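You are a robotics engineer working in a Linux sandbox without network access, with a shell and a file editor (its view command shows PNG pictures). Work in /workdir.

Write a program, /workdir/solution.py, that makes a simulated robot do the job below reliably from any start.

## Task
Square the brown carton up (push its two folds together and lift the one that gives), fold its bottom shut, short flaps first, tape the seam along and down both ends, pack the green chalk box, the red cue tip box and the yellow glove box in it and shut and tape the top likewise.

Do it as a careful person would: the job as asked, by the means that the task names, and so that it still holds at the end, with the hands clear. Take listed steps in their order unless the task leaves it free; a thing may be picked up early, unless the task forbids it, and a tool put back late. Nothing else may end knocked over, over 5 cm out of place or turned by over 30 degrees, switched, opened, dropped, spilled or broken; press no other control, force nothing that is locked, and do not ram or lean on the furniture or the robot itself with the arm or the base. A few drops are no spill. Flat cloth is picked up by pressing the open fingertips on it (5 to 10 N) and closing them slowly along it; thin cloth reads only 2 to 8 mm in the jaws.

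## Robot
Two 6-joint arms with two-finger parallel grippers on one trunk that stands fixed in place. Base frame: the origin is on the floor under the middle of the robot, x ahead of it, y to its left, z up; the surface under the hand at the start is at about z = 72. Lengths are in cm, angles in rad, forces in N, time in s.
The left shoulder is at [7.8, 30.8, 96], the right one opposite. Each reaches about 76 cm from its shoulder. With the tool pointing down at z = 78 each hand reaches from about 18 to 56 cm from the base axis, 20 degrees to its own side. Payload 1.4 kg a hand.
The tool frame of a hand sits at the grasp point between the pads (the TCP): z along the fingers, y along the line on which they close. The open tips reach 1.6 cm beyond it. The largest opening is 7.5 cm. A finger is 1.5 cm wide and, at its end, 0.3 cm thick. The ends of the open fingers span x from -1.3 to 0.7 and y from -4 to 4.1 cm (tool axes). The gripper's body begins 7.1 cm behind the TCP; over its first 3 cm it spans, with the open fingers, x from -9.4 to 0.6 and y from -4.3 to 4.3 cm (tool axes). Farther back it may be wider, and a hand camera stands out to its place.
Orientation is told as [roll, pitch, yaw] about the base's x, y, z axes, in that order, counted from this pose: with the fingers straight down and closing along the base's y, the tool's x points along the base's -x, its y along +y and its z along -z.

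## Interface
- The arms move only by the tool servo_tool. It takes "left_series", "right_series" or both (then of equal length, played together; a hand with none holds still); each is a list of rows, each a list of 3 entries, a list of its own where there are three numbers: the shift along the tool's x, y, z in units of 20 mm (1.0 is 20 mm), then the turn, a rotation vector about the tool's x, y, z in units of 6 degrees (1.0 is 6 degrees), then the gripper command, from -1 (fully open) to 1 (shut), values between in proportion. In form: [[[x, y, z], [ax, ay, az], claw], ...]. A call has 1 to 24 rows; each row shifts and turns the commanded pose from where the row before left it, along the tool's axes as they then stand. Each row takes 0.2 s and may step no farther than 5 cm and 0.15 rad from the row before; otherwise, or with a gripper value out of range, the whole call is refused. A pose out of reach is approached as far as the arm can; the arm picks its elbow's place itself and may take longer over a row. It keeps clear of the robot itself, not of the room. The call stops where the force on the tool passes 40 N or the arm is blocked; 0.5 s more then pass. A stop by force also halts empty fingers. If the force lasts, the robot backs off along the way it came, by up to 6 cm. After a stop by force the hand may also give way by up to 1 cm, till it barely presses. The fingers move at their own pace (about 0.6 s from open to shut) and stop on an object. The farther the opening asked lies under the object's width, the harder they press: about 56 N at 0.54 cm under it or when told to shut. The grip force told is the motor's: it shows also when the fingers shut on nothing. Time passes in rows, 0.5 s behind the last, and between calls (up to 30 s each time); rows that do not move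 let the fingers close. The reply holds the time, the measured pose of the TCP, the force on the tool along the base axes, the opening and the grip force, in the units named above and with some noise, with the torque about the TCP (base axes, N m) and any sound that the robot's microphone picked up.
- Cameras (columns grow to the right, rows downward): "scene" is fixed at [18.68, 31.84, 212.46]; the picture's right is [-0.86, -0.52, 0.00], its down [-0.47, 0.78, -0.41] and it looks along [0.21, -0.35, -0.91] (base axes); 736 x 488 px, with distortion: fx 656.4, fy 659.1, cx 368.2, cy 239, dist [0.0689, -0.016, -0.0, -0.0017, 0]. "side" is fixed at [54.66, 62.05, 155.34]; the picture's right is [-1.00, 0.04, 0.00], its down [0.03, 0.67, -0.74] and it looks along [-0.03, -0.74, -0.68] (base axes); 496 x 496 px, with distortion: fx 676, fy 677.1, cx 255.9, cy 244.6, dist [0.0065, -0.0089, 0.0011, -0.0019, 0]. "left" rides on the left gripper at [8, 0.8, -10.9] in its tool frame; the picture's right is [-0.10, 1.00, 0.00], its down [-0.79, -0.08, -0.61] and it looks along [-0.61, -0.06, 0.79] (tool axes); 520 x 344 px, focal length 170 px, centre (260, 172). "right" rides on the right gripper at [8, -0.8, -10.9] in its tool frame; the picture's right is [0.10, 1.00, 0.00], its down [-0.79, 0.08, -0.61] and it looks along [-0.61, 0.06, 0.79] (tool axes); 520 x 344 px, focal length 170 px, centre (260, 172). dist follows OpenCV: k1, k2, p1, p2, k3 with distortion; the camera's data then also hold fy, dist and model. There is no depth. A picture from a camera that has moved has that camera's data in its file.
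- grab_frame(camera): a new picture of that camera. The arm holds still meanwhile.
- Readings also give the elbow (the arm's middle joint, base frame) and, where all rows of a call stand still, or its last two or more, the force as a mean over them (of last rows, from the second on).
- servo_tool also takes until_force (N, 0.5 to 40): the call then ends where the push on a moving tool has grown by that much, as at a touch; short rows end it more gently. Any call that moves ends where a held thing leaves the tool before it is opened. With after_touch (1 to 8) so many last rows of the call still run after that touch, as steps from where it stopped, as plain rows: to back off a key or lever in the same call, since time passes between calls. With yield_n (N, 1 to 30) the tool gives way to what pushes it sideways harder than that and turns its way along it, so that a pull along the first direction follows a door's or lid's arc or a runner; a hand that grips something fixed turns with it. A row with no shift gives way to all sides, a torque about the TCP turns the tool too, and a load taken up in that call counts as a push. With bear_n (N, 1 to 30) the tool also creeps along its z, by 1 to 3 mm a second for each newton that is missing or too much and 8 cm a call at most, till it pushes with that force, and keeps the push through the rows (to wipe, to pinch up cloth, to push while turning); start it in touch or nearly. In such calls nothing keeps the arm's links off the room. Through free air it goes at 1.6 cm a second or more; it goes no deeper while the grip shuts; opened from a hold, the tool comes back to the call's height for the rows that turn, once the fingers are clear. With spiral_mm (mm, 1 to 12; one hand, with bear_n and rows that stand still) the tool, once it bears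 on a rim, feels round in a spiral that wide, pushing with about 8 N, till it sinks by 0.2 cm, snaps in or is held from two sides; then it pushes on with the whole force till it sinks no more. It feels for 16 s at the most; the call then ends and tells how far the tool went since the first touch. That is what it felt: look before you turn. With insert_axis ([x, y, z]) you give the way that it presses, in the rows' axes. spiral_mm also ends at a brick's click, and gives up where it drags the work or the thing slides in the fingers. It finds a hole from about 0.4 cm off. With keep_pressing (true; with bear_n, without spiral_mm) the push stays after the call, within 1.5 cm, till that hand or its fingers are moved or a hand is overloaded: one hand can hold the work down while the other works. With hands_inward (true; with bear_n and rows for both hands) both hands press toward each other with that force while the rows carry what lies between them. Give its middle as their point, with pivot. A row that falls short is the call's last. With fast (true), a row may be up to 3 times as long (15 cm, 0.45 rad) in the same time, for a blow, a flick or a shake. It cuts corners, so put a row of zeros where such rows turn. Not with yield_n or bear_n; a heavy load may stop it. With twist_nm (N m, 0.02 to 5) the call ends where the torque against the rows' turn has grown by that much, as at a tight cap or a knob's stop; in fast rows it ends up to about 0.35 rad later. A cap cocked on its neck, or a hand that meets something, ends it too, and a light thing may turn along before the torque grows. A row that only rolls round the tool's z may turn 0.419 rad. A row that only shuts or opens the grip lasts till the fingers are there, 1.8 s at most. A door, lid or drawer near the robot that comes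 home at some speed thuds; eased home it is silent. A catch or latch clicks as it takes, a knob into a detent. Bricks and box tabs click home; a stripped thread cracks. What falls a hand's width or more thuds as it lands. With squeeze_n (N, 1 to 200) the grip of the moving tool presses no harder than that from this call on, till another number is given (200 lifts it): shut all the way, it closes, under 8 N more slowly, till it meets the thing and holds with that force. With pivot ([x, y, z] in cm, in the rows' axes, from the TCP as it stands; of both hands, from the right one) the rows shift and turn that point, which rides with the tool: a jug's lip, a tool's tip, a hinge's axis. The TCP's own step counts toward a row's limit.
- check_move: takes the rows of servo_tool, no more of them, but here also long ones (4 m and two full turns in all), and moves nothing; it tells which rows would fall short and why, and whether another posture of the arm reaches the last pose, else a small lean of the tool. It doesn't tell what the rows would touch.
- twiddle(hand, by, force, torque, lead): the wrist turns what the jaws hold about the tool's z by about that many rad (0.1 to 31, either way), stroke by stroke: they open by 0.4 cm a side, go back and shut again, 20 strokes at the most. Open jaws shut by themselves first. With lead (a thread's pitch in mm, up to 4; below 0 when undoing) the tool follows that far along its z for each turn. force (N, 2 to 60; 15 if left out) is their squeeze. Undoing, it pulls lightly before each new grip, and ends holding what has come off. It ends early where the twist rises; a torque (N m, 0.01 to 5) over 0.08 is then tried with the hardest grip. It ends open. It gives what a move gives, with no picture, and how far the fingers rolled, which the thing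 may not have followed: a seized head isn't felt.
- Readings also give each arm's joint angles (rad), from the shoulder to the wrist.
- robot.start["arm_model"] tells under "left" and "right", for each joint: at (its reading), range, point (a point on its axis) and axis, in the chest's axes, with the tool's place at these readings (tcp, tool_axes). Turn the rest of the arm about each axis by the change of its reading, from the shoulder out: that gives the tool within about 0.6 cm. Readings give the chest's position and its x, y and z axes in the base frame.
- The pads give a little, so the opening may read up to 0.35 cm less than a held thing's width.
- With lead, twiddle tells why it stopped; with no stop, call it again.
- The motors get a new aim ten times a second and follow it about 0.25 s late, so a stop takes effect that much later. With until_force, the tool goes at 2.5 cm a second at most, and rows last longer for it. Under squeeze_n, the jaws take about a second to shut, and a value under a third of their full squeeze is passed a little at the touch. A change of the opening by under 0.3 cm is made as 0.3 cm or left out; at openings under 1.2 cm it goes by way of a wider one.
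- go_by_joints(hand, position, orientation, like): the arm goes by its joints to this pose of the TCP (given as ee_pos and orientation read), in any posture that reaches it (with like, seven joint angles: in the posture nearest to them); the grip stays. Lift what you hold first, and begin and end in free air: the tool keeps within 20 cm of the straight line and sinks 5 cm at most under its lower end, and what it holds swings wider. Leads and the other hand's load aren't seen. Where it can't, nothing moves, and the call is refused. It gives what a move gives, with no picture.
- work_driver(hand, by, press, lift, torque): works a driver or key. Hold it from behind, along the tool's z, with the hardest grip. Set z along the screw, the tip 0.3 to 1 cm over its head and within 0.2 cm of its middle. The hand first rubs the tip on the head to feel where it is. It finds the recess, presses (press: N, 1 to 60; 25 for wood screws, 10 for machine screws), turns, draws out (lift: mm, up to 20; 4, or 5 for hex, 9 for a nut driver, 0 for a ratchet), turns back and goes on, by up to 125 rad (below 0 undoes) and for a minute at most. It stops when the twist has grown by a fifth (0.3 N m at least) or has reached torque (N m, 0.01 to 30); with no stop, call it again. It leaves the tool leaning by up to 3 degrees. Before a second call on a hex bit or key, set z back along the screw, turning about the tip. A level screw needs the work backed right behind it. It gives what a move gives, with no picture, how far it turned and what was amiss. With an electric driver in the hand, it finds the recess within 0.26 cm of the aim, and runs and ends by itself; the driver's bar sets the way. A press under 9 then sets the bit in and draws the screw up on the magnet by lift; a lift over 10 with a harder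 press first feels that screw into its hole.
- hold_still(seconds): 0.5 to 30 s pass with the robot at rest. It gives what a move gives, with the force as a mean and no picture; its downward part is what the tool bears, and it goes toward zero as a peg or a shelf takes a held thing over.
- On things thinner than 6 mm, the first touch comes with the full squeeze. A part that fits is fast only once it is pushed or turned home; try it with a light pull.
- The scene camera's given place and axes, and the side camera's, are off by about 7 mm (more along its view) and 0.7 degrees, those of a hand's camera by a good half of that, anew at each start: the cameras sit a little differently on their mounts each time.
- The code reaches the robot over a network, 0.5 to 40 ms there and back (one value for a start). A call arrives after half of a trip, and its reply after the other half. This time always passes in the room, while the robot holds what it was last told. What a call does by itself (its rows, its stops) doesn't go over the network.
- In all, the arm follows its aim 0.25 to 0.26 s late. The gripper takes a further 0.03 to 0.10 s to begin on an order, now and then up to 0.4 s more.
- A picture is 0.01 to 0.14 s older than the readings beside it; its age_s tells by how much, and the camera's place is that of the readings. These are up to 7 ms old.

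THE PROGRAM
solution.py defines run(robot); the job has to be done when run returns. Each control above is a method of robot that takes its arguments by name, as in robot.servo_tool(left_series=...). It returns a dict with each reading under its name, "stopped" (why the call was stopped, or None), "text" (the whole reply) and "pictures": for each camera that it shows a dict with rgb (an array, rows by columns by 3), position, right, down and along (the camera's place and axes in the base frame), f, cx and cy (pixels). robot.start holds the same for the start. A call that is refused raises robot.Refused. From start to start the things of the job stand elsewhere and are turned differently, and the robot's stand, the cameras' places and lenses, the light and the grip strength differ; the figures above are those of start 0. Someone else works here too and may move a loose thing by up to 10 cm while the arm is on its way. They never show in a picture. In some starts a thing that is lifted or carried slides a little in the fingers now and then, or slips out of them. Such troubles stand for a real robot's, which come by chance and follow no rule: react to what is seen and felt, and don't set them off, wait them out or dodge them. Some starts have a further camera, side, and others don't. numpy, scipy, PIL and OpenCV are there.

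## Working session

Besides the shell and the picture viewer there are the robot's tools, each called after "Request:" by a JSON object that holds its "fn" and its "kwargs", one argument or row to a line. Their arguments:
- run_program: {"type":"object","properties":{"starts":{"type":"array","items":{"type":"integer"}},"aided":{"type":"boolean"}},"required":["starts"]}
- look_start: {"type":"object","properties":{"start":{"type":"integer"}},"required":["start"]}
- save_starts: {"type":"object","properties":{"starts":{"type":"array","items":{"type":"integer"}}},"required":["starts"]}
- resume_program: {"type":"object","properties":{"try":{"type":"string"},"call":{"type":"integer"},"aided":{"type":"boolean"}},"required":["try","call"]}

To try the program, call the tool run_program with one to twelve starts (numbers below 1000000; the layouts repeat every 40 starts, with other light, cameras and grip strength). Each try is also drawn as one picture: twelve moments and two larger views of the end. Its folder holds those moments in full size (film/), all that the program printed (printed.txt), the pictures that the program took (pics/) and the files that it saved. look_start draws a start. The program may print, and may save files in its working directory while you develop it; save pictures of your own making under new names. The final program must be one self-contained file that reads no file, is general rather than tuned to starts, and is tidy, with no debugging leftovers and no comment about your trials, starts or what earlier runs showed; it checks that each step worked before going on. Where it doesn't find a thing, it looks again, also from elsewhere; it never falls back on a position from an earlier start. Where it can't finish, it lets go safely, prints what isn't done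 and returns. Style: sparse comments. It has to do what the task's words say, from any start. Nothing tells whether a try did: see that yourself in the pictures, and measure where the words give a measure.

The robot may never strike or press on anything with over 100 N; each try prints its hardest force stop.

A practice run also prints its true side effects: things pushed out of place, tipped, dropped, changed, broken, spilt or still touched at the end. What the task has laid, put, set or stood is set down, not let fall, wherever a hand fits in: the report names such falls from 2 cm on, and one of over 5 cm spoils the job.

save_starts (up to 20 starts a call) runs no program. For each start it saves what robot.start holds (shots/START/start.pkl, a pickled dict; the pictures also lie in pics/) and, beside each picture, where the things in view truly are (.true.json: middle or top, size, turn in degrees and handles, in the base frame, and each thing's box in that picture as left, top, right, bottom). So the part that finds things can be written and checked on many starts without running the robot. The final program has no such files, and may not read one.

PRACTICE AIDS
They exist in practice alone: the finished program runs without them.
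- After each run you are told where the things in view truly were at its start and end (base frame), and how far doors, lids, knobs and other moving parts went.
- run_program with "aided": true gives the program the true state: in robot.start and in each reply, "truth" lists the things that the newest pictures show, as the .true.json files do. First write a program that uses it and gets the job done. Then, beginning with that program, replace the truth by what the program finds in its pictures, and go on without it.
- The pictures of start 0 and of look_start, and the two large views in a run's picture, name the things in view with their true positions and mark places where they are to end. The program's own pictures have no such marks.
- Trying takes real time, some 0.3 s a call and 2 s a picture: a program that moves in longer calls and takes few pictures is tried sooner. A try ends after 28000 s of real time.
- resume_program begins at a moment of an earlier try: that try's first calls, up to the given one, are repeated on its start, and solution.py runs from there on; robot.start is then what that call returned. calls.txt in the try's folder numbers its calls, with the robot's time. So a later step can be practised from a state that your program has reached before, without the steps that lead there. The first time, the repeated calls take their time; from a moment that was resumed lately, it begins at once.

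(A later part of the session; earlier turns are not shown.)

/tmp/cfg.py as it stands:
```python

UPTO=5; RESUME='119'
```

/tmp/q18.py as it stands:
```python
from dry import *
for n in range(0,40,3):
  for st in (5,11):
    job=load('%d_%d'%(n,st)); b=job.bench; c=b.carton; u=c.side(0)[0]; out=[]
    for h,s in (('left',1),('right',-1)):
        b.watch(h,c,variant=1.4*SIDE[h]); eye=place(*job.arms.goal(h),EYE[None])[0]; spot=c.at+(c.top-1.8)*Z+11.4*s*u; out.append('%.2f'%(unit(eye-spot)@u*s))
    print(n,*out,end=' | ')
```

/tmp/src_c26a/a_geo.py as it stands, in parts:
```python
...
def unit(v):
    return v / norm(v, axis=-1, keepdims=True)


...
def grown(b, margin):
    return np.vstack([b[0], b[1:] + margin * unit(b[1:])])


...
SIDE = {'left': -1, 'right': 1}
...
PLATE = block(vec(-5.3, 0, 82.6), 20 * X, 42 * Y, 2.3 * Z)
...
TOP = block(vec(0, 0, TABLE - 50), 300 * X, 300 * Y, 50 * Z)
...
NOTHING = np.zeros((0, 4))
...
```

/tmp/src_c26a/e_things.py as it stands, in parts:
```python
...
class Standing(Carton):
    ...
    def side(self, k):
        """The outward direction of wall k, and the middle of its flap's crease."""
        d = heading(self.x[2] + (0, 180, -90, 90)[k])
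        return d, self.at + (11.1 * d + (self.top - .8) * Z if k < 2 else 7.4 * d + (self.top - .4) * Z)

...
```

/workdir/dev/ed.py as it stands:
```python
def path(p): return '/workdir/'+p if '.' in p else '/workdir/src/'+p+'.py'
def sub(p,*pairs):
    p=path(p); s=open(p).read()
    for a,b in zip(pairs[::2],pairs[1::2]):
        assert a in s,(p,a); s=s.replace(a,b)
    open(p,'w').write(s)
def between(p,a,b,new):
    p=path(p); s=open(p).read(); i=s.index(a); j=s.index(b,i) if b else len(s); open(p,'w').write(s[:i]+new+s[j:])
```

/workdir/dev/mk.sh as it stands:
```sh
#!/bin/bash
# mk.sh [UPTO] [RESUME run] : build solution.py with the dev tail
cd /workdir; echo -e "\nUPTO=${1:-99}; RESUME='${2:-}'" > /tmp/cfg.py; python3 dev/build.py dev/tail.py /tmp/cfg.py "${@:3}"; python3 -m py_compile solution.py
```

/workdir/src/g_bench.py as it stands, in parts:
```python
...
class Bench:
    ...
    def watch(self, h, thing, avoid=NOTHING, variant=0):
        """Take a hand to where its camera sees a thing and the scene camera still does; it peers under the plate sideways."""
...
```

```bash
cd /workdir && cat src/g_bench.py
```

```text
# ---------------------------------------------------------------- keeping track of the table

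# Joint angles from which the hand cameras see the table from many sides; the last ones are the arms' rest.
TOUR = {'left': vec([.21, -.35, 2.18, .69, .85, -1.83], [.31, .71, .62, 1.42, .96, -1.59], [.74, -.03, 1.65, 1.06, 1.61, -1.8],
                    [1.1, -.55, 2.46, .4, 2.14, -1.68], [.4, -.05, 1.74, .76, 1.26, .23], [.51, .72, .58, 1.35, 1.24, -.08],
                    [.12, .48, 1.13, 1.41, .8, 1.74], [.33, -.47, 2.37, .36, 1.07, 1.66], [1.04, -.6, 2.5, .19, 1.72, 1.39],
                    [.15, .28, 1.3, 1.18, 1.33, -.3], [.05, 0, 1.65, 1.15, 1, -.2]),
        'right': vec([.19, -.09, 1.63, 1.09, 1.33, -.15], [1.05, -.56, 2.17, .99, 2.1, -.2], [.95, -.4, 1.98, 1.4, 2.12, 1.71],
                     [.1, .23, 1.27, 1.41, 1.56, 1.88], [-.56, -.05, 1.85, 1.32, .7, 1.82], [-.6, -.2, 1.7, 1.5, 1.6, 1.5],
                     [-.5, .05, 1.45, 1.5, 1.6, -1.5], [.13, .43, 1.09, 1.36, 1.5, -1.88], [.71, -.46, 2.12, .91, 1.95, -1.86],
                     [-.57, -.5, 2.1, 1.19, .88, -1.77], [-.35, -.1, 1.72, 1.35, .95, -.7])}
UNSEEN = block(vec(70, 0, 85), 55 * X, 150 * Y, 13 * Z)
EYE, GAZES = vec(8, 0, -10.9), unit(vec([-.22, 0, 1], [-.25, .85, 1], [-.25, -.85, 1]))


class Bench:
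    """What lies where."""

    def __init__(self, arms):
        self.arms, self.eyes, self.white = arms, Eyes(arms), {}
        self.carton, self.gun, self.boxes = Lying([0, 0, -135, 2]), Gun([0, 0, -45]), [Box(paint) for paint in BOXES]
        self.fixed, self.loose, self.sights = [TOP, UNSEEN], [], []
        self.scene = vec(*arms.robot.start['pictures']['scene']['position'])

    def blocks(self, *without):
        without += tuple(load.thing for load in self.arms.load.values())
        return self.fixed + [grown(b, .6) for thing in self.loose if thing not in without and not thing.floor for b in thing.blocks()]

    def inside(self, points):
        """How far points lie from the table's front edge and from its left one."""
        return (points - self.corner) @ self.inward.T

    def safe(self, points):
        return self.inside(points).min((-1, -2)) + 2

    def go(self, h, goal):
        """Take a hand somewhere; tells whether the other one had to give way."""
        try:
            return self.arms.travel(h, goal, self.blocks())
        except NoWay:
            self.arms.travel(OTHER[h], TOUR[OTHER[h]][-1], self.blocks())
            self.arms.travel(h, goal, self.blocks())
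            return True

    def set_down(self, h, way=None):
        """Set down what a hand holds, by default where it was taken."""
        arms, load = self.arms, self.arms.load[h]
        way = way or load.origin
        self.go(h, Way(way.p + 7 * Z, way.R))
        arms.move(step=1.5, **{h: Way(way.p + 1.5 * Z)})
        arms.move(step=.4, **{h: Way(way.p - .3 * Z)})
        arms.load[h], load.thing.x = EMPTY, load.thing.carried(load.origin, *way[:2])
        arms.move(rows=2, **{h: Way()})
        arms.grip(h, way.opening)
        arms.move(**{h: Way(way.p + 7 * Z)})

    def tour(self):
        arms, views = self.arms, []
        for h in HANDS:
            p = arms.goal(h)[0]
            arms.move(**{h: Way(vec(*p[:2], max(p[2], 103.5)) + 3 * unit((BASE[h] - p) * [1, 1, 0]))})
        for h in HANDS:
            arms.travel(h, TOUR[h][-1], [UNSEEN])
        for h in HANDS:
            for angles in TOUR[h]:
                arms.travel(h, angles, [UNSEEN])
                views.append(self.eyes.shoot(h))
        return views + [self.eyes.shoot('scene')]

    def survey(self):
        views = self.tour()
        points = self.eyes.calibrate(views)
        for camera in (*HANDS, 'scene'):
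            plain = np.vstack([cv2.remap(view.rgb, np.float32(view.project(GRID[25:55, 50:90])), None, 1).reshape(-1, 3)
                               for view in views if view.camera == camera]).astype(float)
            self.white[camera] = np.median(plain[(plain.min(1) > 70) & (plain.max(1) < 1.3 * plain.min(1))], 0)
        sights = [Sight(view, self.white[view.camera]) for view in views]
        self.corner, away = table_corner(sights)
        self.furnish(away, leaflet(points))
        back, along = np.moveaxis(self.inside(GRID), -1, 0)
        table = (back > 0) & (back < 42) & (along > 0)
        for thing, where in ((self.carton, along < 60), *((box, along < 35) for box in self.boxes),
                             (self.gun, (along > 45) & (GRID[..., 1] < -20) & (GRID[..., 0] > 7))):
            self.find(thing, sights, table & where)
            self.loose.append(thing)
        self.fence()

    def furnish(self, away, tent):
        """Beyond the table's left edge there is a rail, and at its back the leaflet."""
        along = np.cross(away, Z)
        self.inward = np.array([away, along])
        self.fixed = [TOP, block(self.corner + 30 * away - 30.5 * along, 90 * away, 30 * along, 9 * Z)] + (
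            tent or [block(self.corner + 50 * away + 40 * along, 12 * away, 30 * along, 27 * Z)])

    def fence(self):
        """What lies beyond the gun is not part of the job."""
        away, along = self.inward
        self.fixed.append(block(self.corner + 40 * away + (self.inside(self.gun.at)[1] + 42) * along, 40 * away, 30 * along, 7 * Z))

    def search(self, thing, sights, where):
        blocks = self.blocks(thing)[1:]
        votes = np.where(where, heat(sights, thing.paint, thing.height, blocks), np.float32(-1))
        plain, keen = peak(votes, thing.across), peak(np.maximum(votes, 0), thing.across)
        return max((self.search_at(thing, sights, at, blocks) for at in [plain, keen][:1 + (norm(plain - keen) > 5)]),
                   key=lambda found: found.score)

    def search_at(self, thing, sights, at, blocks):
        sights = sorted(sights, key=lambda sight: -sight.shows(at + thing.height * Z, thing.across / 2))[:6]
        tries = [fit(sights, thing.shape, [*(at - thing.ahead * heading(yaw))[:2], yaw, *thing.x[3:]],
                     2.5 * vec(*thing.spread), blocks, 10) for yaw in thing.x[2] + vec(*thing.turns)]
        return fit(sights, thing.shape, max(tries, key=lambda found: found.score).x, thing.spread, blocks)

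    def find(self, thing, sights, where):
        found = self.search(thing, sights, where)
        if found.fill > thing.least and found.seen > 1.5:
            thing.x = found.x
        else:
            thing.x[:2] = found.x[:2]
            if self.look(thing, 2.5) > 2:
                self.look(thing, 2.5)

    def behold(self):
        self.sights = [Sight(self.eyes.shoot(camera), self.white[camera]) for camera in (*HANDS, 'scene')]
        return self.sights

    def glance(self, thing, doubt=1, around=False, earlier=()):
        """Find a thing anew from where the hands are; gives how far off it was, or None if it is not seen well."""
        sights = [*earlier, *self.behold()]
        found = fit(sights, thing.shape, thing.x, doubt * vec(*thing.spread), self.blocks(thing)[1:])
        if around and (found.fill < thing.least + .15 or thing.gap(found.x) > 3):
            other = self.search(thing, sights, norm(GRID - thing.at - thing.ahead * thing.axes[:, 0], axis=-1) < 16)
            found = other if other.score > found.score + 3 else found
        if around and isinstance(thing, Box):
            other = fit(sights, thing.tipped().shape, found.x, 1.5 * vec(*thing.spread), self.blocks(thing)[1:])
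            if other.score > 1.08 * found.score > 0:
                thing.size, found = thing.tipped().size, other
        trusted = (1.2, 3, np.inf)[around + int(found.seen > 1.2)]
        if found.fill < thing.least or found.seen < .5 or thing.gap(found.x) > trusted:
            return None
        off, thing.x = thing.gap(found.x), found.x
        return off

    def slip(self):
        """How far the roller of the held gun is from where it should be, in the gun's axes."""
        def shape(x):
            Q = axes @ spin(1, x[:, 3] * DEG)
            return {'roll': (p + x[:, :3] @ axes.T)[:, None, None] + (GUN_PAINTS['roll'] - HOLD[0]) @ np.swapaxes(Q, 1, 2)[:, None]}

        (p, R), load = self.arms.pose('right'), self.arms.load['right']
        axes, sights = R @ HOLD[1].T, [Sight(self.eyes.shoot(h), self.white[h], False) for h in HANDS]
        found = fit(sights, shape, np.zeros(4), (.5, .3, 1, 2))
        if found.fill < .4 or self.arms.width('right') < 1.2:
            raise Trouble('the gun is not in the fingers as it was taken')
        off = found.x[:3] + (spin(1, found.x[3] * DEG) - np.eye(3)) @ (ROLLER - HOLD[0])
        if norm(off) > 2.2:
            self.arms.load['right'] = load._replace(origin=load.origin._replace(p=load.origin.p - self.gun.axes @ found.x[:3]))
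            raise Trouble('the gun has slid in the fingers')
        return off

    def tape_seen(self, carton):
        """What the last pictures say for tape (up to 1) or against it: at four spots of the seam, and down the two ends."""
        u, v, top = carton.side(0)[0], carton.side(2)[0], carton.at + carton.top * Z
        spots = [(top + along * u, Z) for along in (-8.5, -3, 3, 8.5)] + [(top + 11.4 * out - 1.8 * Z, out) for out in (u, -u)]
        votes = [[cv2.remap(sight.map('tape'), np.float32([sight.view.project(spot + np.outer((-1, 0, 1), v))]), None, 1).mean()
                  for sight in self.sights if unit(sight.view.C - spot) @ out > .2] for spot, out in spots]
        return vec(*(max(filter(None, row), default=0) for row in votes))

    def watch(self, h, thing, avoid=NOTHING, variant=0):
        """Take a hand to where its camera sees a thing and the scene camera still does; it peers under the plate sideways."""
        arms, point = self.arms, thing.at + thing.height * Z + thing.ahead * thing.axes[:, 0]
        spots, now = thing.outline() + thing.height / 2 * Z, place(*arms.goal(h), EYE[None])
        under = distance(spots, [UNDER_PLATE]).min() < 0
        R = cone(-Z, (0, 15, 30, 45, 60), 12 if under else 8)
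        i, j, far = combinations(range(len(R)), range(3 if under else 1), vec(20, 27, 36))
        R, gaze = R[i], apply(R[i], GAZES[j])
        eye = point - (far + thing.across)[:, None] * gaze
        P, rays = eye - R @ EYE, (spots - eye[:, None]) @ R
        missed = (abs(np.arctan2(-rays[..., 0], rays[..., 2]) / DEG - 11) > 17).mean(1)
        shaded = (distance(np.linspace(spots, eye[:, None], 20), [PLATE]).min(0) < .5).mean(1)
        cost = (3 * (1 - gaze @ unit(heading(SIDE[h] * (70 + 40 * variant)) - 1.3 * Z)) + 4 * missed + 32 * shaded ** 2
                + .2 * norm(joints(h, P, R)[0] - arms.aim[h], axis=1) + (far > 30) / 2 + np.maximum(SIDE[h] * P[:, 1], 0) / 12
                + abs(variant) * np.maximum(3 - norm(eye - now, axis=1) / 4, 0))
        load, blocks = arms.load[h], [grown(b, 1.5) for b in self.blocks()] + [PLATE, grown(TOP, 7)]
        options = rate(h, [Stage(P, R, blocks, 7.5, 0 * Z, load.balls)], cost, 200)
        hulls, line = options.hulls[0], unit(self.scene - point)
        aside = (norm(np.cross(hulls[..., :3] - point, line), axis=-1) - hulls[..., 3]).min(1)
        spare = np.minimum(options.room, apart(hulls, np.vstack([arms.hull(OTHER[h]), avoid])) - 3.5)
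        best = (1.5 * worth(spare) - options.cost + .15 * np.minimum(aside, thing.across)).argmax()
        i = options.index[best]
        goal = Way(P[i], R[i], None if load.weight else 7.5) if spare[best] > 0 else TOUR[h][-1]
        self.go(h, goal)

    def look(self, thing, doubt=1.5, endways=0):
        """Look at a thing with all cameras, and again from elsewhere if it is not seen well."""
        earlier = []
        for variant in (0, -1, 1):
            for h in HANDS:
                try:
                    self.watch(h, thing, variant=variant + endways * SIDE[h])
                except Trouble:
                    self.arms.let_go()
            off = self.glance(thing, doubt, True, earlier)
            if off is not None:
                return off
            earlier += self.sights
        raise Trouble(f'the {thing.name} is not to be seen')

    def adopt(self, carton):
        self.loose[self.loose.index(self.carton)] = self.carton = carton

    def seek(self, *states):
        """The carton as it would lie in each of these states, the likeliest first; the hands keep high above it."""
        for h in HANDS:
            self.arms.travel(h, TOUR[h][-1], self.blocks() + [UNSEEN])
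        sights, where, fits = self.behold(), norm(GRID - self.carton.at, axis=-1) < 30, []
        for state in states:
            self.adopt(state)
            fits.append(self.search(state, sights, where))
        return [states[i].but(fits[i].x) for i in np.argsort([-found.score for found in fits])]

    def identify(self, *states):
        """Find out in which of these states the carton is; the first one is expected.

        It has the same outline either way up, and only the tape tells which it is."""
        self.adopt(states[0])
        for h in HANDS:
            with suppress(Trouble):
                self.watch(h, self.carton)
        seen = self.glance(self.carton, 2, True) is not None
        fits = [fit(self.sights, state.shape, state.x, 3 * vec(*state.spread), self.blocks(self.carton)[1:]) for state in states]
        best = np.argmax([found.score + (300 * self.tape_seen(state.but(found.x))[:4].mean() if state.taped else 0)
                          for state, found in zip(states, fits)])
        if best or not seen:
            self.adopt(states[best].but(fits[best].x))
            self.look(self.carton, 2)
```

```bash
cd /workdir && cat src/h_job.py
```

```text
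# ---------------------------------------------------------------- the job

def cheapest(poses, cost, check, tries=25, enough=.9):
    """The cheapest pose for which check gives room enough; each that fails makes those like it dearer."""
    scaled, dear, best = poses * np.resize([1, 1, .2], poses.shape[1]), cost.copy(), (-np.inf, None)
    for k in range(tries):
        i = dear.argmin()
        if dear[i] > 1e5:
            break
        spare = check(poses[i])
        best = max(best, (5 * min(spare, enough) - cost[i] / 10, poses[i]), key=lambda entry: entry[0])
        if spare >= enough:
            break
        dear += min(2 + 3 * (enough - spare), 10) * np.exp(-((scaled - scaled[i]) ** 2).sum(1) / max(18, k))
        dear[i] = np.inf
    if best[1] is None:
        raise Trouble('there is no room on the table')
    return best[1]


def least(plans, enough=0):
    """The least room in a row of plans; those after one that has too little are not made."""
    spare = 3
    for plan in plans:
        spare = min(spare, plan().room)
        if spare < enough:
            break
    return spare


def reach(poses):
    return np.min([norm(poses[..., :2] - BASE[h][:2], axis=-1) for h in HANDS], 0)


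def unless(allowed):
    return np.where(allowed, 0, 1e6)


class Job:
    def __init__(self, robot):
        self.arms = Arms(robot)
        self.bench = Bench(self.arms)
        self.work, self.home, self.troubles = None, None, 0

    # ------------------------------------------------------------ doing a step

    def get_ready(self, plan, thing):
        arms, bench, hands = self.arms, self.bench, list(plan.ready)
        hulls = {h: hull(chain(h, joints(h, way.p, way.R)[0]), way.opening or 0, arms.load[h].balls) for h, way in plan.ready.items()}
        hands.sort(key=lambda h: -apart(hulls[h], arms.hull(OTHER[h])))
        first, sweep = hands[0], np.vstack([plan.sweep, hulls[hands[0]]])
        if apart(sweep, arms.hull(OTHER[first])) < 4.5:
            bench.watch(OTHER[first], thing, sweep)
        bench.go(first, plan.ready[first])
        if hands[1:] and bench.go(hands[1], plan.ready[hands[1]]):
            arms.travel(first, plan.ready[first], bench.blocks())

    def perform(self, thing, planner):
        """Plan a step, go to its start, make sure that the thing still lies there, and act."""
        off = np.inf
        for _ in range(4):
            plan = planner()
            if plan.room < -1.2:
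                raise Trouble('the arms have no room for it')
            self.get_ready(plan, thing)
            if off > 2:
                off = self.bench.glance(thing)
                if off is None:
                    before = thing.but([])
                    self.bench.look(thing)
                    off = max(before.gap(thing.x), 1)
                if off > .6:
                    continue
            try:
                return plan.act(self.arms)
            except Trouble:
                for h, way in plan.ready.items():
                    SHUNNED[h].append(way.R)
                raise
        raise Trouble(f'the {thing.name} does not stay in place')

    def step(self, thing, planner, doubt=1.5):
        """Do a step on a thing and look at what has come of it."""
        expected = self.perform(thing, planner)
        if expected is not None:
            thing.x = expected.x
        self.bench.look(thing, doubt)

    def recover(self, thing):
        """Let go, put back what is still held, and look for what has slipped out."""
        arms, bench, things = self.arms, self.bench, [thing]
        arms.wait(1)
        for h, load in arms.load.items():
            if load.thing and arms.width(h) < .8:
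                load.thing.x, arms.load[h] = load.thing.carried(load.origin, *arms.pose(h)), EMPTY
                things += [load.thing] * (load.thing is not thing)
        arms.let_go()
        for h in filter(arms.carrying, HANDS):
            bench.set_down(h)
        for thing in things:
            with suppress(Trouble):
                bench.look(thing, 3)

    def until(self, done, act, thing, tries=3):
        """Act till it is done, recovering from trouble."""
        why = 'it does not get there'
        for _ in range(tries):
            if done():
                return
            try:
                act()
            except Trouble as trouble:
                why, self.troubles = str(trouble), self.troubles + 1
                print('Trouble:', why)
                self.recover(thing())
        if not done():
            raise Trouble(why)

    def tip(self, planner):
        """Tip the carton by a quarter turn, and see how far it has gone over."""
        bench, carton = self.bench, self.bench.carton
        further = [carton.tipped().tipped()] if isinstance(carton, Standing) else []
        try:
            tipped = self.perform(carton, lambda: planner(carton, bench.blocks(carton)))
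        except Trouble:
            self.arms.let_go()
            turns = (0, 60, -60) if isinstance(carton, Lying) else (0,)
            bench.identify(*bench.seek(carton, *(carton.tipped().but(carton.x[2] + a, 2) for a in turns), *further))
            raise
        bench.identify(tipped, carton, *further)

    def standing_up(self, carton, blocks):
        return standing_up(carton, self.work, blocks, self.bench.safe)

    # ------------------------------------------------------------ choosing places

    def grid(self, back, along, turns):
        """Poses given by their distances from the table's edges."""
        back, along, turns = combinations(back, along, turns)
        return np.c_[(self.bench.corner + np.c_[back, along] @ self.bench.inward)[:, :2], turns]

    def loose_boxes(self):
        return [box for box in self.bench.boxes if not box.floor]

    def crowding(self, points):
        """The cost of the boxes that would have to give way to the points."""
        deep = np.array([np.maximum(1.2 - distance(points, box.blocks()).min(-1), 0) for box in self.loose_boxes()])
        return (12 * (deep > .4) + 3 * deep).sum(0)

    def blocking(self, zone):
        return [box for box in self.loose_boxes() if distance(zone, box.blocks()).min() < .8]

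    def slides(self, box, blocks):
        """Places to which a box can slide without meeting anything."""
        poses = self.grid(np.arange(4, 48, 2), np.arange(4, 70, 2), [box.x[2]])
        poses = poses[(box.gap(poses) > 1.5) & (box.gap(poses) < 36) & (self.bench.inside(box.outline(poses)).min((1, 2)) > 1)]
        return poses[box.meeting(box.toward(poses, 10), blocks[1:], .4) < .15]

    def lifts(self, box, blocks):
        """Free places to which a box could be lifted."""
        poses = self.grid(np.arange(4, 38, 2.5), np.arange(4, 100, 2.5), box.x[2] + vec(1, 45, 90, -45))
        poses = poses[(reach(poses) < 54) & (reach(box.x) < 60) & (self.bench.inside(box.outline(poses)).min((1, 2)) > .5)]
        return poses[distance(box.outline(poses), blocks[1:]).min(1) > 1]

    def parking(self, box, zone, blocks):
        """A place for a box that is clear of the zone and within reach, or None."""
        def clear(points):
            return distance((points - (poses * [1, 1, 0] + TABLE * Z)[:, None]) @ spin(2, poses[:, 2] * DEG), box.parts()).min(1)

        def check(x):
            return (sliding if x[2] == box.x[2] else lifting)(box, x, blocks).room

        poses = np.vstack([self.slides(box, blocks), self.lifts(box, blocks)])
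        poses = poses[(clear(zone) > 1.6) & (reach(poses) < 70)]
        if len(poses):
            cost = (norm(poses[:, :2] - box.x[:2], axis=1) / 3 + 6 * (poses[:, 2] != box.x[2]) + np.maximum(reach(poses) - 48, 0) / 3
                    + np.maximum(30 - poses[:, 0], 0) + np.maximum(24 - norm(poses[:, :2] - self.home.x[:2] - [8, 0], axis=1), 0)
                    + np.maximum(3 - clear(zone), 0) + 4 * np.maximum(3 - clear(Standing(np.zeros(8)).outline(self.work)), 0))
            goal = cheapest(poses, cost, check, 10)
            return goal if check(goal) > 0 else None

    def clearing(self, zone):
        """The moves that take the boxes out of the zone, or None."""
        for order in itertools.permutations(self.blocking(zone)):
            moves = []
            for i, box in enumerate(order):
                goal = self.parking(box, zone, self.bench.blocks(*order[:i + 1]) + [
                    grown(b, .6) for other, x in moves for b in other.but(x).blocks()])
                if goal is None:
                    break
                moves.append((box, goal))
            else:
                return moves

    def squaring_zone(self, x):
        """Points that the flat carton passes on its way to x, and where the left fingers need room there."""
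        carton = self.bench.carton
        fingers = vec([-13.5, 0, 1], [-15, -2, 1], [-15, 2, 1], [-17, -1, 1], [-13.5, -4, 1], [-13.5, 4, 1], [1, -15, 1])
        return np.concatenate([carton.outline(carton.x[:3] + u * (x - carton.x[:3])) for u in (.33, .66, 1)]
                              + [place(x * [1, 1, 0] + TABLE * Z, spin(2, x[..., 2] * DEG), fingers)], -2)

    def room_to_square(self, carton, blocks):
        return least([lambda: overfolding(shoved(carton).but(30, 3), blocks), lambda: squaring(carton, blocks),
                      lambda: self.standing_up(shoved(carton).but(88, 3), blocks)], -1)

    def squaring_place(self):
        bench, carton, boxes = self.bench, self.bench.carton, self.loose_boxes()
        dx, dy, turned = combinations(np.arange(-14, 17, 2), np.arange(-16, 19, 2), np.arange(-18, 73, 6))
        poses = carton.x[:3] + np.c_[dx, dy, turned]
        at, e = poses * [1, 1, 0] + TABLE * Z, heading(poses[:, 2])
        feet = np.stack([at - 14 * e, at + 29 * e, at - 12 * np.cross(Z, e)], 1)
        clear_of_plate = np.min([(at + along * e - aside * np.cross(Z, e))[:, 0] for along, aside in ((25.5, 12.6), (0, 28))], 0) > 15.5
        poses = poses[clear_of_plate & (feet[:, 1, 0] > 18.5) & (bench.inside(feet).min((1, 2)) > 1) & (abs(poses[:, 2] + 120) < 26)]
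        zone, others = self.squaring_zone(poses), bench.blocks(carton, *boxes)[1:]
        behind = poses * [1, 1, 0] + (TABLE + 1) * Z + 32 * heading(poses[:, 2])
        gap, now = carton.gap(poses), intrusion(self.squaring_zone(carton.x[:3]), others)
        cost = (gap / 3 + 3 * (gap > 0) + self.crowding(zone) + np.maximum(abs(poses[:, 2] + 122) - 9, 0) / 3
                + np.maximum(bench.inside(poses * [1, 1, 0])[:, 0] - 20, 0) + np.maximum(5 - distance(behind, others), 0)
                + np.maximum(3 - distance(carton.outline(poses), others).min(1), 0) + unless(intrusion(zone, others) < 1.2 * now + .1))

        def check(x):
            zone = self.squaring_zone(x)
            blocks = bench.blocks(carton, *self.blocking(zone))
            spare = self.room_to_square(carton.but(x), blocks)
            if spare > 0 and carton.gap(x):
                spare = min(spare, dragging(carton, x, blocks).room)
            return min(spare, -1) if spare > 0 and self.clearing(zone) is None else spare

        return cheapest(poses, cost, check, 40)

    def way_to(self, x):
        """Points that the standing carton passes on its way to x."""
        now = self.bench.carton.x
        carton = Standing([*now[:2], x[2] + wrap(now[2] - x[2], 180), 0, 0, 0, 0, 0])
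        return np.vstack([carton.outline(pose) for pose in carton.toward(x, 4)])

    def room_to_close(self, carton, gone, enough=0):
        """The least room in folding and taping the carton where it stands, once these other things are gone."""
        bench, gun, plain = self.bench, self.bench.gun, carton.but([0, 0, 0, 0, 0], 3)
        shorts, longs = plain.but([92, 92], 4), plain.but([92, 92, 50, 50], 4)
        blocks, bare = bench.blocks(bench.carton, *gone), bench.blocks(bench.carton, gun, *gone)
        return least([lambda: taping(longs, bare), lambda: folding_shorts(plain, blocks),
                      lambda: folding_long(shorts, 2, blocks), lambda: folding_long(shorts.but(50, 6), 3, blocks),
                      lambda: taking(gun.but(self.gun_place(longs, bare)), bare + longs.blocks())]
                     + [lambda: rolling(plain, blocks), lambda: rolling(plain.tipped(), blocks)] * (not carton.upright), enough)

    def working_place(self):
        """Where the carton can be shut and taped either way up; the arms do it best on a line across the table."""
        bench, carton = self.bench, Standing(np.zeros(8))
        poses = self.grid(np.arange(10, 29, 1.5), np.arange(14, 46, 1.5), np.arange(130, 156, 2.5))
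        far, left, feet = poses[:, :2] @ heading(-45)[:2], poses[:, :2] @ heading(45)[:2], carton.outline(poses)
        cost = (abs(left - np.interp(far, [24, 30, 36, 42], [31, 29, 24.5, 18.5])) / 1.5 + abs(far - 34.5) / 2
                + abs(poses[:, 2] - np.interp(far, [24, 33, 38, 42], [147, 140, 140, 145])) / 3 + self.crowding(feet)
                + 2 * np.maximum(4 - distance(feet, bench.gun.blocks()).min(1), 0) + unless(bench.safe(feet) > 1))

        def check(x):
            spare = min(self.room_to_close(Standing([*x, 0, 0, 0, 0, 0], upright), bench.boxes, -2)
                        for upright in {bench.carton.upright, True})
            return -1 if spare > 0 and self.work is not None and self.clearing(self.way_to(x)) is None else spare

        return cheapest(poses, cost, check, 20, 1)

    def gun_place(self, carton, blocks):
        """The nearest place from which the gun can be picked up and where it is out of the carton's way."""
        bench, gun = self.bench, self.bench.gun
        dx, dy, turned = combinations(np.arange(-4, 25, 2), np.arange(-16, 21, 2), np.arange(-90, 11, 10))
        poses = gun.x + np.c_[dx, dy, turned]
        grasp = poses[:, 0] + (spin(2, poses[:, 2] * DEG) @ HOLD[0])[:, 0]
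        poses = poses[(grasp > 20) & (grasp < 36) & (abs(poses[:, 2] + 85) < 45)]
        gap = distance(gun.outline(poses), carton.blocks()[:4]).min(1)
        cost = (gun.gap(poses) / 2 + 2 * np.maximum(6 - gap, 0)
                + unless((gap > 1) & (gun.meeting(gun.toward(poses, 3), blocks[1:], 1.5) < .3) & (bench.safe(gun.outline(poses)) > 0)))
        return cheapest(poses, cost, lambda x: taking(gun.but(x), blocks + carton.blocks()).room, 80, 1.3)

    # ------------------------------------------------------------ the steps

    def slide(self, box, goal):
        before, goal = box.but([]), box.x + (goal - box.x) * min(1, 18 / norm(goal[:2] - box.x[:2]))
        self.step(box, lambda: sliding(box, goal, self.bench.blocks(box)), 2)
        if norm(box.at - before.at) < norm(goal[:2] - before.x[:2]) / 3:
            box.pressure = 10

    def topple(self, box):
        """Lay a box that has rolled onto its edge flat again."""
        blocks = self.bench.blocks(box)
        goals = [box.x + way * box.axes[:, 1] for way in (5, -5)]
        self.slide(box, min(goals, key=lambda x: box.meeting([x], blocks[1:]) + reach(x) / 20
                            + 5 * (self.bench.inside(box.outline(x)).min() < 2) - min(sliding(box, x, blocks).room, 0)))

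    def clear(self, zone):
        """Take the boxes out of the zone, as far as there are places for them."""
        moves = []

        def done():
            moves[:] = self.clearing(zone) or []
            return not moves

        def act():
            box, goal = moves[0]
            if goal[2] == box.x[2]:
                return self.slide(box, goal)
            self.bench.set_down(*self.perform(box, lambda: lifting(box, goal, self.bench.blocks(box))))
            self.bench.look(box)

        self.until(done, act, lambda: moves[0][0], 6)

    def square(self):
        bench, carton, tried = self.bench, self.bench.carton, []

        def planner():
            if carton.x[3] > 14:
                return overfolding(carton, bench.blocks(carton))
            return squaring(carton, bench.blocks(carton), (0, .1, -.1)[len(tried) % 3], 35 if len(tried) > 1 else 32)

        def act():
            if carton.x[3] > 14:
                cramped = planner().room < -.5
            else:
                cramped = self.room_to_square(carton, bench.blocks(carton)) < (.8 if len(tried) > 2 else .3)
            if cramped:
                goal = self.squaring_place()
                self.clear(self.squaring_zone(goal))
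                if carton.gap(goal) > 2:
                    return self.step(carton, lambda: dragging(carton, goal, bench.blocks(carton)))
            try:
                self.step(carton, planner)
            finally:
                tried.append(carton.x[3])

        self.until(lambda: carton.x[3] > 76, act, lambda: carton, 20)

    def drag(self, goal):
        bench = self.bench
        self.step(bench.carton, lambda: shifting(bench.carton, goal, bench.blocks(bench.carton), bench.safe))

    def shift(self, spare=.6):
        """Drag the standing carton toward the working place till it stands well."""
        bench = self.bench

        def act():
            self.clear(self.way_to(self.work))
            self.drag(self.work)

        with suppress(Trouble):
            self.until(lambda: self.workable(bench.carton, spare), act, lambda: bench.carton, 3)

    def workable(self, carton, spare):
        bench = self.bench
        if abs(carton.x[3]) > 10 or bench.safe(carton.outline()) < -1:
            return False
        return carton.gap(self.work) < 2 or self.room_to_close(carton, [], spare) > spare

    def stand_up(self):
        bench = self.bench
        if self.clearing(self.way_to(self.work)) is None:
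            self.work = self.working_place()
        self.clear(self.way_to(self.work))

        def act():
            self.square()
            self.tip(self.standing_up)

        self.until(lambda: isinstance(bench.carton, Standing), act, lambda: bench.carton)
        self.shift()

    def move_gun(self, goal, good, tries=7):
        gun = self.bench.gun

        def act():
            pose = goal()
            self.step(gun, lambda: better(way(gun, pose, self.bench.blocks(gun)) for way in (nudging, hauling, shoving)), 2)

        self.until(good, act, lambda: gun, tries)

    def fold(self):
        bench, carton, tried = self.bench, self.bench.carton, []
        if carton.upright:
            self.work = self.working_place()

        def act():
            k = 2 if carton.x[6] < 36 else 3
            if carton.x[6:].min() < 25:
                self.shift(.3)
            if carton.x[4:6].min() > 85:
                return self.step(carton, lambda: folding_long(carton, k, bench.blocks(carton)))
            tried.append(True)
            if len(tried) % 2 == 0 and carton.x[6:].max() < 8:
                self.step(carton, lambda: spreading(carton, bench.blocks(carton)))
            self.step(carton, lambda: folding_shorts(carton, bench.blocks(carton)))

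        self.until(lambda: carton.x[4:6].min() > 85 and carton.x[6:].min() > 36, act, lambda: carton, 9)

    def tape(self):
        """Tape the seam, and once more while the strip has not sounded and looked whole."""
        bench, gun, carton, passes = self.bench, self.bench.gun, self.bench.carton, []

        def goal():
            return self.gun_place(carton, bench.blocks(gun, carton))

        def act():
            bench.look(gun)
            self.move_gun(goal, lambda: taking(gun, bench.blocks(gun)).room > .4 or gun.gap(goal()) < 1.5)
            self.perform(gun, lambda: taking(gun, bench.blocks(gun)))
            sounded = self.perform(carton, lambda: taping(carton, bench.blocks(carton), bench.slip))
            bench.set_down('right')
            bench.look(carton, endways=1.4)
            seam, ends = np.split(bench.tape_seen(carton), [4])
            passes.append(int(sounded) + int(seam.min() > 0 and ends.min() > -.5))
            if not done():
                carton.x[6:] = 50

        def done():
            return sum(passes) >= 2 and passes[-1] > 0

        self.until(done, act, lambda: carton, 7)

    def room_to_turn(self, carton):
        blocks = self.bench.blocks(self.bench.carton)
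        return least([lambda: rolling(carton, blocks)] + [lambda: rolling(carton.tipped(), blocks)] * isinstance(carton, Standing))

    def turning_place(self):
        bench, carton = self.bench, self.bench.carton
        blocks, work = bench.blocks(carton), Standing([*self.work, 0, 0, 0, 0, 0])
        home = (work if isinstance(carton, Standing) else work.tipped()).x[:3]
        poses = home + np.transpose(combinations(np.arange(-8, 7, 2), np.arange(-8, 13, 2), (-10, -5, 0, 5, 10)))
        cost = (carton.gap(poses) / 4 + carton.but(home).gap(poses) / 2 + 10 * carton.meeting(carton.toward(poses, 3), blocks[1:])
                + unless(bench.inside(poses * [1, 1, 0]).min(1) > min(bench.inside(home * [1, 1, 0]).min(), 10) - 1))
        return cheapest(poses, cost, lambda x: min(self.room_to_turn(carton.but(x)), hoisting(carton, x, blocks).room + .6))

    def turn_over(self):
        bench = self.bench

        def act():
            carton = bench.carton
            self.clear(carton.tipped().outline())
            if self.room_to_turn(carton) < .2:
                goal = self.turning_place()
                if carton.gap(goal) > 1.5:
                    return self.step(carton, lambda: hoisting(carton, goal, bench.blocks(carton)))
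            self.tip(rolling)

        self.until(lambda: bench.carton.upright, act, lambda: bench.carton, 9)

    def packing_places(self, box, enough):
        """Where the carton and a box have to be for one hand to take the box and lower it in, or else to get nearer to that."""
        bench, carton, most = self.bench, self.bench.carton, 52 if SLOTS[box.paint][0] else 46
        blocks = bench.blocks(carton, box)
        back, along = bench.inside(carton.at)
        stands = np.vstack([carton.x[:3], self.grid((12, 15), np.arange(16, 70, 3), [carton.x[2]]),
                            self.grid((back, back + 4), along + vec(-8, -4, 4, 8, 13), [carton.x[2]])])
        stands = stands[carton.meeting(carton.toward(stands, 6), bench.blocks(carton)[1:] + [UNDER_PLATE]) < .15]
        spots = self.slides(box, blocks)
        spots = np.vstack([box.x, spots[box.gap(spots) < 18]])
        i, j = combinations(range(len(stands)), range(len(spots)))
        paths = np.linspace(box.at + Z, spots * [1, 1, 0] + (TABLE + 1) * Z, 8, axis=1)
        clear = np.array([distance(paths, carton.but(x).blocks()[:4]) for x in stands])
        far, barred = [], []
        for h in HANDS:
            stand, spot, out = ((x - BASE[h]) * [1, 1, 0] for x in (stands[i], spots[j], box.x))
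            far.append(np.maximum(norm(stand, axis=1) - most + 2, 0) + np.maximum(norm(spot, axis=1) - most, 0) * np.where(j, 1.5, 1))
            barred.append(5 * max(norm(out) - 74, 0) + (norm(out) > 64) * np.maximum(19 - abs(np.cross(stand, unit(out))[:, 2]), 0) * 2)
        cost = (6 * (i > 0) + carton.gap(stands)[i] / 4 + 4 * (j > 0) + box.gap(spots)[j] / 6 + np.min(far, 0) + np.min(barred, 0)
                + (j > 0) * (unless(clear.min(2).ravel() > 4.5) + np.maximum(9 - clear[..., -1].ravel(), 0)))

        def check(x):
            there = carton.but(x[:3])
            if not box.gap(x[3:]):
                return packing(there, box, blocks).room
            spare = 2 * sliding(box, x[3:], blocks + [grown(b, .6) for b in there.blocks()]).room - 1
            return spare if spare < -.5 else np.clip(packing(there, box.but(x[3:]), blocks).room, -.5, spare)

        found = cheapest(np.c_[stands[i], spots[j]], cost, check, 110, enough)
        return found[:3], found[3:]

    def pack(self, box):
        bench, carton, before = self.bench, self.bench.carton, self.troubles

        def planner():
            return packing(carton, box, bench.blocks(carton, box))

        def done():
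            if not box.floor and (abs((box.at - carton.at) @ carton.axes)[:2] < [9, 6]).all():
                box.floor = SLOTS[box.paint][1]
            return box.floor and not self.arms.carrying(*HANDS)

        def act():
            bench.look(box)
            if box.on_edge:
                return self.topple(box)
            wanted = .3 + .3 * min(self.troubles - before, 4)
            if planner().room < wanted:
                stand, spot = self.packing_places(box, wanted + .3)
                if carton.gap(stand) > 1.5:
                    return self.drag(stand)
                if box.gap(spot) > 1:
                    return self.slide(box, spot)
            planned, (h, ways) = carton.but([]), self.perform(box, planner)
            self.perform(carton, lambda: lowering(carton, planned, box, h, ways))

        self.until(done, act, lambda: carton, 16)

    def put_gun_back(self):
        """Under the plate it can hardly be turned, so it is lined up in front of that first."""
        gun, goal = self.bench.gun, self.home.x
        before = vec(max(goal[0], 20), *goal[1:])
        self.bench.look(gun)
        with suppress(Trouble):
            self.move_gun(lambda: goal if gun.gap(before) < 3.5 or gun.x[0] < 18 else before, lambda: gun.near(goal, 2.8, 15), 6)
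        self.move_gun(lambda: goal, lambda: gun.near(goal, 4, 22), 6)

    def begin(self):
        self.bench.survey()
        self.home, self.work = self.bench.gun.but([]), self.working_place()

    def rest(self):
        for h in HANDS:
            self.bench.go(h, TOUR[h][-1])

    def steps(self):
        return [('finding the things', self.begin), ('squaring the carton up', self.square), ('standing it up', self.stand_up),
                ('folding its bottom shut', self.fold), ('taping its bottom', self.tape), ('turning it over', self.turn_over),
                *((f'packing the {box.name}', lambda box=box: self.pack(box)) for box in self.bench.boxes),
                ('folding its top shut', self.fold), ('taping its top', self.tape),
                ('putting the tape gun back', self.put_gun_back), ('drawing the hands back', self.rest)]


def run(robot):
    job = Job(robot)
    steps = job.steps()
    for i, (name, step) in enumerate(steps):
        try:
            step()
        except Trouble as trouble:
            print(f'Stopped while {name}: {trouble}. Not done:', '; '.join(name for name, _ in steps[i:]))
            job.arms.let_go()
            return
    print('The carton is packed and taped.')
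```

```bash
cd /workdir && cat > /tmp/e1.py <<'EOF'
from ed import *
sub('g_bench', "def watch(self, h, thing, avoid=NOTHING, variant=0):\n", "def watch(self, h, thing, avoid=NOTHING, variant=0, ends=False):\n",
 """        load, blocks = arms.load[h], [grown(b, 1.5) for b in self.blocks()] + [PLATE, grown(TOP, 7)]
""", """        if ends:
            out = -SIDE[h] * thing.side(0)[0]
            cost += 25 * np.maximum(.45 - unit(eye - point - 11.4 * out) @ out, 0)
        load, blocks = arms.load[h], [grown(b, 1.5) for b in self.blocks()] + [PLATE, grown(TOP, 7)]
""",
 "def look(self, thing, doubt=1.5, endways=0):", "def look(self, thing, doubt=1.5, ends=False):",
 "self.watch(h, thing, variant=variant + endways * SIDE[h])", "self.watch(h, thing, variant=variant, ends=ends)")
sub('h_job', "bench.look(carton, endways=1.4)", "bench.look(carton, ends=True)")
EOF
dev/py /tmp/e1.py; sed -i 's/b.watch(h,c,variant=1.4\*SIDE\[h\])/b.watch(h,c,ends=True)/' /tmp/q18.py; dev/mk.sh; grep -n "endways" -r dev/*.py; dev/py /tmp/q18.py
```

```text
0 0.56 0.02 | 0 0.49 0.17 | 3 0.62 0.31 | 3 0.54 0.36 | 6 0.66 0.49 | 6 0.57 0.41 | 9 0.62 0.31 | 9 0.54 0.27 | 12 0.62 0.43 | 12 0.54 0.36 | 15 0.56 0.17 | 15 0.54 0.36 | 18 0.62 0.43 | 18 0.54 0.36 | 21 0.59 0.34 | 21 0.51 0.32 | 24 0.62 0.43 | 24 0.54 0.36 | 27 0.59 0.06 | 27 0.54 0.36 | 30 0.65 0.35 | 30 0.54 0.27 | 33 0.62 0.31 | 33 0.54 0.36 | 36 0.62 0.43 | 36 0.54 0.36 | 39 0.62 0.31 | 39 0.54 0.27 | 
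```

```bash
cd /workdir && cat dev/tail.py; cat dev/mk.sh; sed -n 1,60p src/e_things.py
```

```text
# ================================================================ dev tail: trace, truth comparison, checkpoints
import pickle,time,os,glob,traceback
np.set_printoptions(precision=1,suppress=True,linewidth=200)
GL=globals()
def fm(x): return '['+' '.join('%.1f'%v for v in np.ravel(x))+']'
class Logged:
    def __init__(s,r):
        s.r=r; s.start=r.start; s.Refused=r.Refused; s.n=0; s.t=r.start.get('t',0); s.f=open('log.pkl','wb'); s.tr=open('trace.txt','w'); s.T={}; s.see(r.start); s.shots=[]
    def say(s,*a): print('%4d %5.0f'%(s.n,s.t),*a,file=s.tr,flush=True)
    def see(s,r):
        t=r.get('truth') or []
        for o in (t['things'] if isinstance(t,dict) else t): s.T[o['name']]=dict(o,call=s.n)
    def dump(s,*a): pickle.dump(a,s.f); s.f.flush()
    def __getattr__(s,name):
        def call(**k):
            r=getattr(s.r,name)(**k); s.n+=1; s.see(r); s.t=r.get('t',s.t)
            s.dump(s.n,name,k,{a:b for a,b in r.items() if a not in('pictures','truth','text')})
            odd=[(key,v) for key,v in r.items() if 'out of reach' in key or key in('stopped','heard') and v]
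            if odd: s.say('     !',str(odd)[:260])
            return r
        return call
def true_x(thing,T):
    if isinstance(thing,Box):
        o=[v for k,v in T.items() if k.startswith(thing.paint) and k.endswith('box') and k.split()[1] in('chalk','cue','glove')][0]
        return vec(*o['centre'][:2],thing.x[2]+wrap(o['yaw']-thing.x[2],180)),'z%.1f tilt%d'%(o['centre'][2]-72,o['tilt']),o['call']
    if isinstance(thing,Gun):
        g=T['red tape gun']; return vec(*(vec(*g['centre'])+spin(2,g['yaw']*DEG)@[3.75,.85,0])[:2],g['yaw']),'z%.1f tilt%d'%(g['centre'][2]-72,g['tilt']),g['call']
    f,b=T['brown carton'],T['brown carton back wall']; now=180-b['now']
    if isinstance(thing,Lying): return vec(*f['centre'][:2],f['yaw'],now),'tilt%d'%f['tilt'],min(f['call'],b['call'])
    if isinstance(thing,Toppled):
        m=(vec(*f['centre'])+b['centre'])/2; w=vec(*f['centre'])-b['centre']; yaw=thing.x[2]+wrap(bearing(w)+90-thing.x[2],180)
        return vec(*m[:2],yaw),'z%.1f tilt%d'%(m[2]-72,f['tilt']),min(f['call'],b['call'])
    m=(vec(*f['centre'])+b['centre'])/2; phi=thing.x[2]+wrap(f['yaw']-thing.x[2],180); w=vec(*f['centre'])-b['centre']; w*=np.sign(w@heading(phi-90)); a=[np.nan]*4
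    for k,o in T.items():
        if k.endswith(('top' if thing.upright else 'bottom')+' flap'):
            d=vec(*o['pivot'])-m
            a[(0 if d@heading(phi)>0 else 1) if k.split()[2] in('left','right') else (2 if d@heading(phi-90)>0 else 3)]=o['now']
    return vec(*m[:2],phi,wrap(bearing(w)-phi+90),*a),'z%.1f tilt%d'%(m[2]-72,f['tilt']),min(f['call'],b['call'])
def versus(L,thing):
    try: x,more,call=true_x(thing,L.T); return 'err %s %s%s'%(fm(thing.x-x),more,' (old %d)'%call if call<L.n-3 else '')
    except Exception as e: return ''
class Saver(pickle.Pickler):
    def persistent_id(s,o):
        if isinstance(o,type) and GL.get(o.__name__) is o and o.__module__==Job.__module__: return o.__name__
        if isinstance(o,Logged): return 'robot'
class Loader(pickle.Unpickler):
    def persistent_load(s,k): return s.robot if k=='robot' else GL[k]
def instrument(L,job):
    def wrapm(cls,name,f): old=getattr(cls,name); setattr(cls,name,lambda *a,**k:f(old,*a,**k))
    def shoot(old,e,cam):
        v=old(e,cam); v.n=L.n; L.dump(L.n,'view',dict(v.__dict__,rgb=cv2.imencode('.png',v.rgb)[1]),None); return v
    wrapm(Eyes,'shoot',shoot)
    def play(old,a,*x,**k):
        try: return old(a,*x,**k)
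        finally: L.dump(L.n,'state',{h:(a.aim[h],a.sent[h],a.drag[h],a.wrench[h],a.angles(h),a.load[h].weight) for h in x[0]},None)
    wrapm(Arms,'play',play)
    fits=[]; oldfit=GL['fit']
    def newfit(*a,**k): r=oldfit(*a,**k); fits.append(r); return r
    GL['fit']=newfit
    def glance(old,b,thing,*a,**k):
        fits.clear(); before=thing.x.copy(); t=time.process_time(); r=old(b,thing,*a,**k)
        L.say('  see',thing.name,'None' if r is None else 'off%.1f'%r,fm(thing.x),versus(L,thing),*('f%.2f/%.1f'%(f.fill,f.seen) for f in (fits if len(fits)<3 else [fits[0],fits[-1]])),'cpu%.1f'%(time.process_time()-t))
        L.dump(L.n,'glance',dict(cls=type(thing).__name__,d=dict(thing.__dict__),before=before,args=a[:2],blocks=b.blocks(thing),white=b.white,T=L.T,OFFSET=dict(OFFSET),SHIFT=dict(SHIFT)),r); return r
    wrapm(Bench,'glance',glance)
    def find(old,b,thing,*a):
        fits.clear(); r=old(b,thing,*a); L.say('  find',thing.name,fm(thing.x),versus(L,thing),'f%.2f/%.1f'%fits[-1][1:3] if fits else ''); return r
    wrapm(Bench,'find',find)
    def tape_seen(old,b,c): r=old(b,c); L.say('  tape',fm(r)); return r
    wrapm(Bench,'tape_seen',tape_seen)
    def identify(old,b,*s):
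        of=GL['fit']; seen=[]
        def f2(si,shape,x,sp,*a,**k):
            r=of(si,shape,x,sp,*a,**k)
            if sp[0]==3: L.say('  hyp',type(shape.__self__).__name__,fm(r.x),'f%.2f/%.1f s%.0f'%r[1:])
            return r
        GL['fit']=f2
        try: return old(b,*s)
        finally: GL['fit']=of
    wrapm(Bench,'identify',identify)
    def perform(old,j,thing,planner):
        def p():
            t=time.process_time(); plan=planner(); name=plan.act.__qualname__.split('.')[0]; L.say(' plan',name,*plan.ready,'room%.1f cpu%.1f'%(plan.room,time.process_time()-t))
            def act(arms): L.say(' ACT',name); r=plan.act(arms); L.say(' done',name); return r
            act.__qualname__=name; return plan._replace(act=act)
        return old(j,thing,p)
    wrapm(Job,'perform',perform)
    def until(old,j,done,act,*a,**k):
        def act2():
            L.mark()
            try: return act()
            except Trouble as e: L.say(' TROUBLE',e,'@',' < '.join('%s:%d'%(f.name,f.lineno) for f in traceback.extract_tb(e.__traceback__)[::-1] if f.name not in('<lambda>','act2'))[:150]); raise
        return old(j,done,act2,*a,**k)
    wrapm(Job,'until',until)
    def mark():
        with open('ck%04d.pkl'%L.n,'wb') as f: Saver(f).dump(dict(job=job,step=L.step,n=L.n,t=L.t,T=L.T,OFFSET=dict(OFFSET),SHIFT=dict(SHIFT)))
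    L.mark=mark
def run(robot):
    L=Logged(robot); L.step=0
    if robot.start.get('t',0)>1:
        def same(f):
            u=Loader(open(f,'rb')); u.robot=L; d=u.load(); return d if abs(d['t']-robot.start['t'])<.3 else None
        d=next(filter(None,map(same,sorted(glob.glob('/workdir/runs/%s_start%s/ck*.pkl'%(RESUME,os.getcwd().split('start')[-1]))))))
        job=d['job']; L.step=d['step']; L.n=d['n']; L.T={**d['T'],**L.T}; OFFSET.update(d['OFFSET']); SHIFT.update(d['SHIFT'])
    else: job=Job(L)
    instrument(L,job); steps=job.steps(); GL['L']=L
    for i,(name,step) in list(enumerate(steps))[L.step:UPTO]:
        L.step=i; L.say('STEP',i,name); L.mark()
        try: step()
        except Trouble as e:
            L.say('STOPPED',e); print('STOPPED',name,':',str(e)[:150],'t%.0f'%L.t); job.arms.let_go(); return
        except Exception:
            L.say('CRASH',traceback.format_exc()); print('CRASH',name,traceback.format_exc()[-300:]); return
        if i==0: L.say('  corner',fm(job.bench.corner),fm([bearing(job.bench.inward[0])]),'offsets',*(fm(OFFSET[h]/DEG) for h in HANDS),'fixed',len(job.bench.fixed))
    L.step+=1; L.mark(); L.say('END'); print('END t%.0f'%L.t)
#!/bin/bash
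# mk.sh [UPTO] [RESUME run] : build solution.py with the dev tail
cd /workdir; echo -e "\nUPTO=${1:-99}; RESUME='${2:-}'" > /tmp/cfg.py; python3 dev/build.py dev/tail.py /tmp/cfg.py "${@:3}"; python3 -m py_compile solution.py


# ---------------------------------------------------------------- the things on the table

class Thing:
    """Something whose numbers x begin with its place and turn on the table."""
    turns, ahead, floor = (0, -22, 22), 0, 0

    def __init__(self, x):
        self.x = vec(*x)

    @property
    def at(self):
        return vec(self.x[0], self.x[1], TABLE)

    @property
    def axes(self):
        return spin(2, self.x[2] * DEG)

    def but(self, values, first=0):
        """A copy with some of the numbers changed."""
        other = copy.copy(self)
        other.x = np.r_[self.x[:first], values, self.x[first + np.size(values):]]
        return other

    def blocks(self):
        return [b @ self.axes.T + [self.at, 0 * Z, 0 * Z, 0 * Z] for b in self.parts()]

    def outline(self, x=None):
        """Points that cover its foot, for any number of poses."""
        x = self.x if x is None else x
        return place(x[..., :1] * X + x[..., 1:2] * Y + (TABLE + 1) * Z, spin(2, x[..., 2] * DEG), self.rim())

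    def rim(self):
        corners = np.vstack([SIGNS @ b for b in self.parts()])
        low, high = corners.min(0), corners.max(0)
        xs, ys = (np.linspace(a, b, int((b - a) / 2.5) + 2) for a, b in zip(low[:2], high[:2]))
        return np.vstack([np.transpose(combinations(*grid, [0])) for grid in (
            (xs, ys[[0, -1]]), (xs[[0, -1]], ys[1:-1]), (xs[2:-1:2], ys[2:-1:2]))])

    def meeting(self, poses, blocks, margin=1):
        """How much more than now its foot reaches into the blocks, at the worst pose of each way."""
        worst = np.max([intrusion(self.outline(x), blocks, margin) for x in poses], 0)
        return np.maximum(worst - intrusion(self.outline(), blocks, margin), 0)

    def toward(self, goals, count):
        return [self.x[:3] + u * (goals[..., :3] - self.x[:3]) for u in np.arange(1, count + 1) / count]

    def carried(self, start, p, R):
        """Its pose on the table under a hand that took it at the start."""
        Q = R @ start.R.T
        return vec(*(p + Q @ (self.at - start.p))[:2], bearing(Q @ self.axes[:, 0]))

    def gap(self, x):
        """How far (cm) its ends lie from where they would be at x."""
        return norm(self.outline() - self.outline(x), axis=-1).max(-1)


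class Box(Thing):
    spread, turns, across, least, pressure = (1, 1, 12), (0, 45, 90, 135), 5, .25, 7
```

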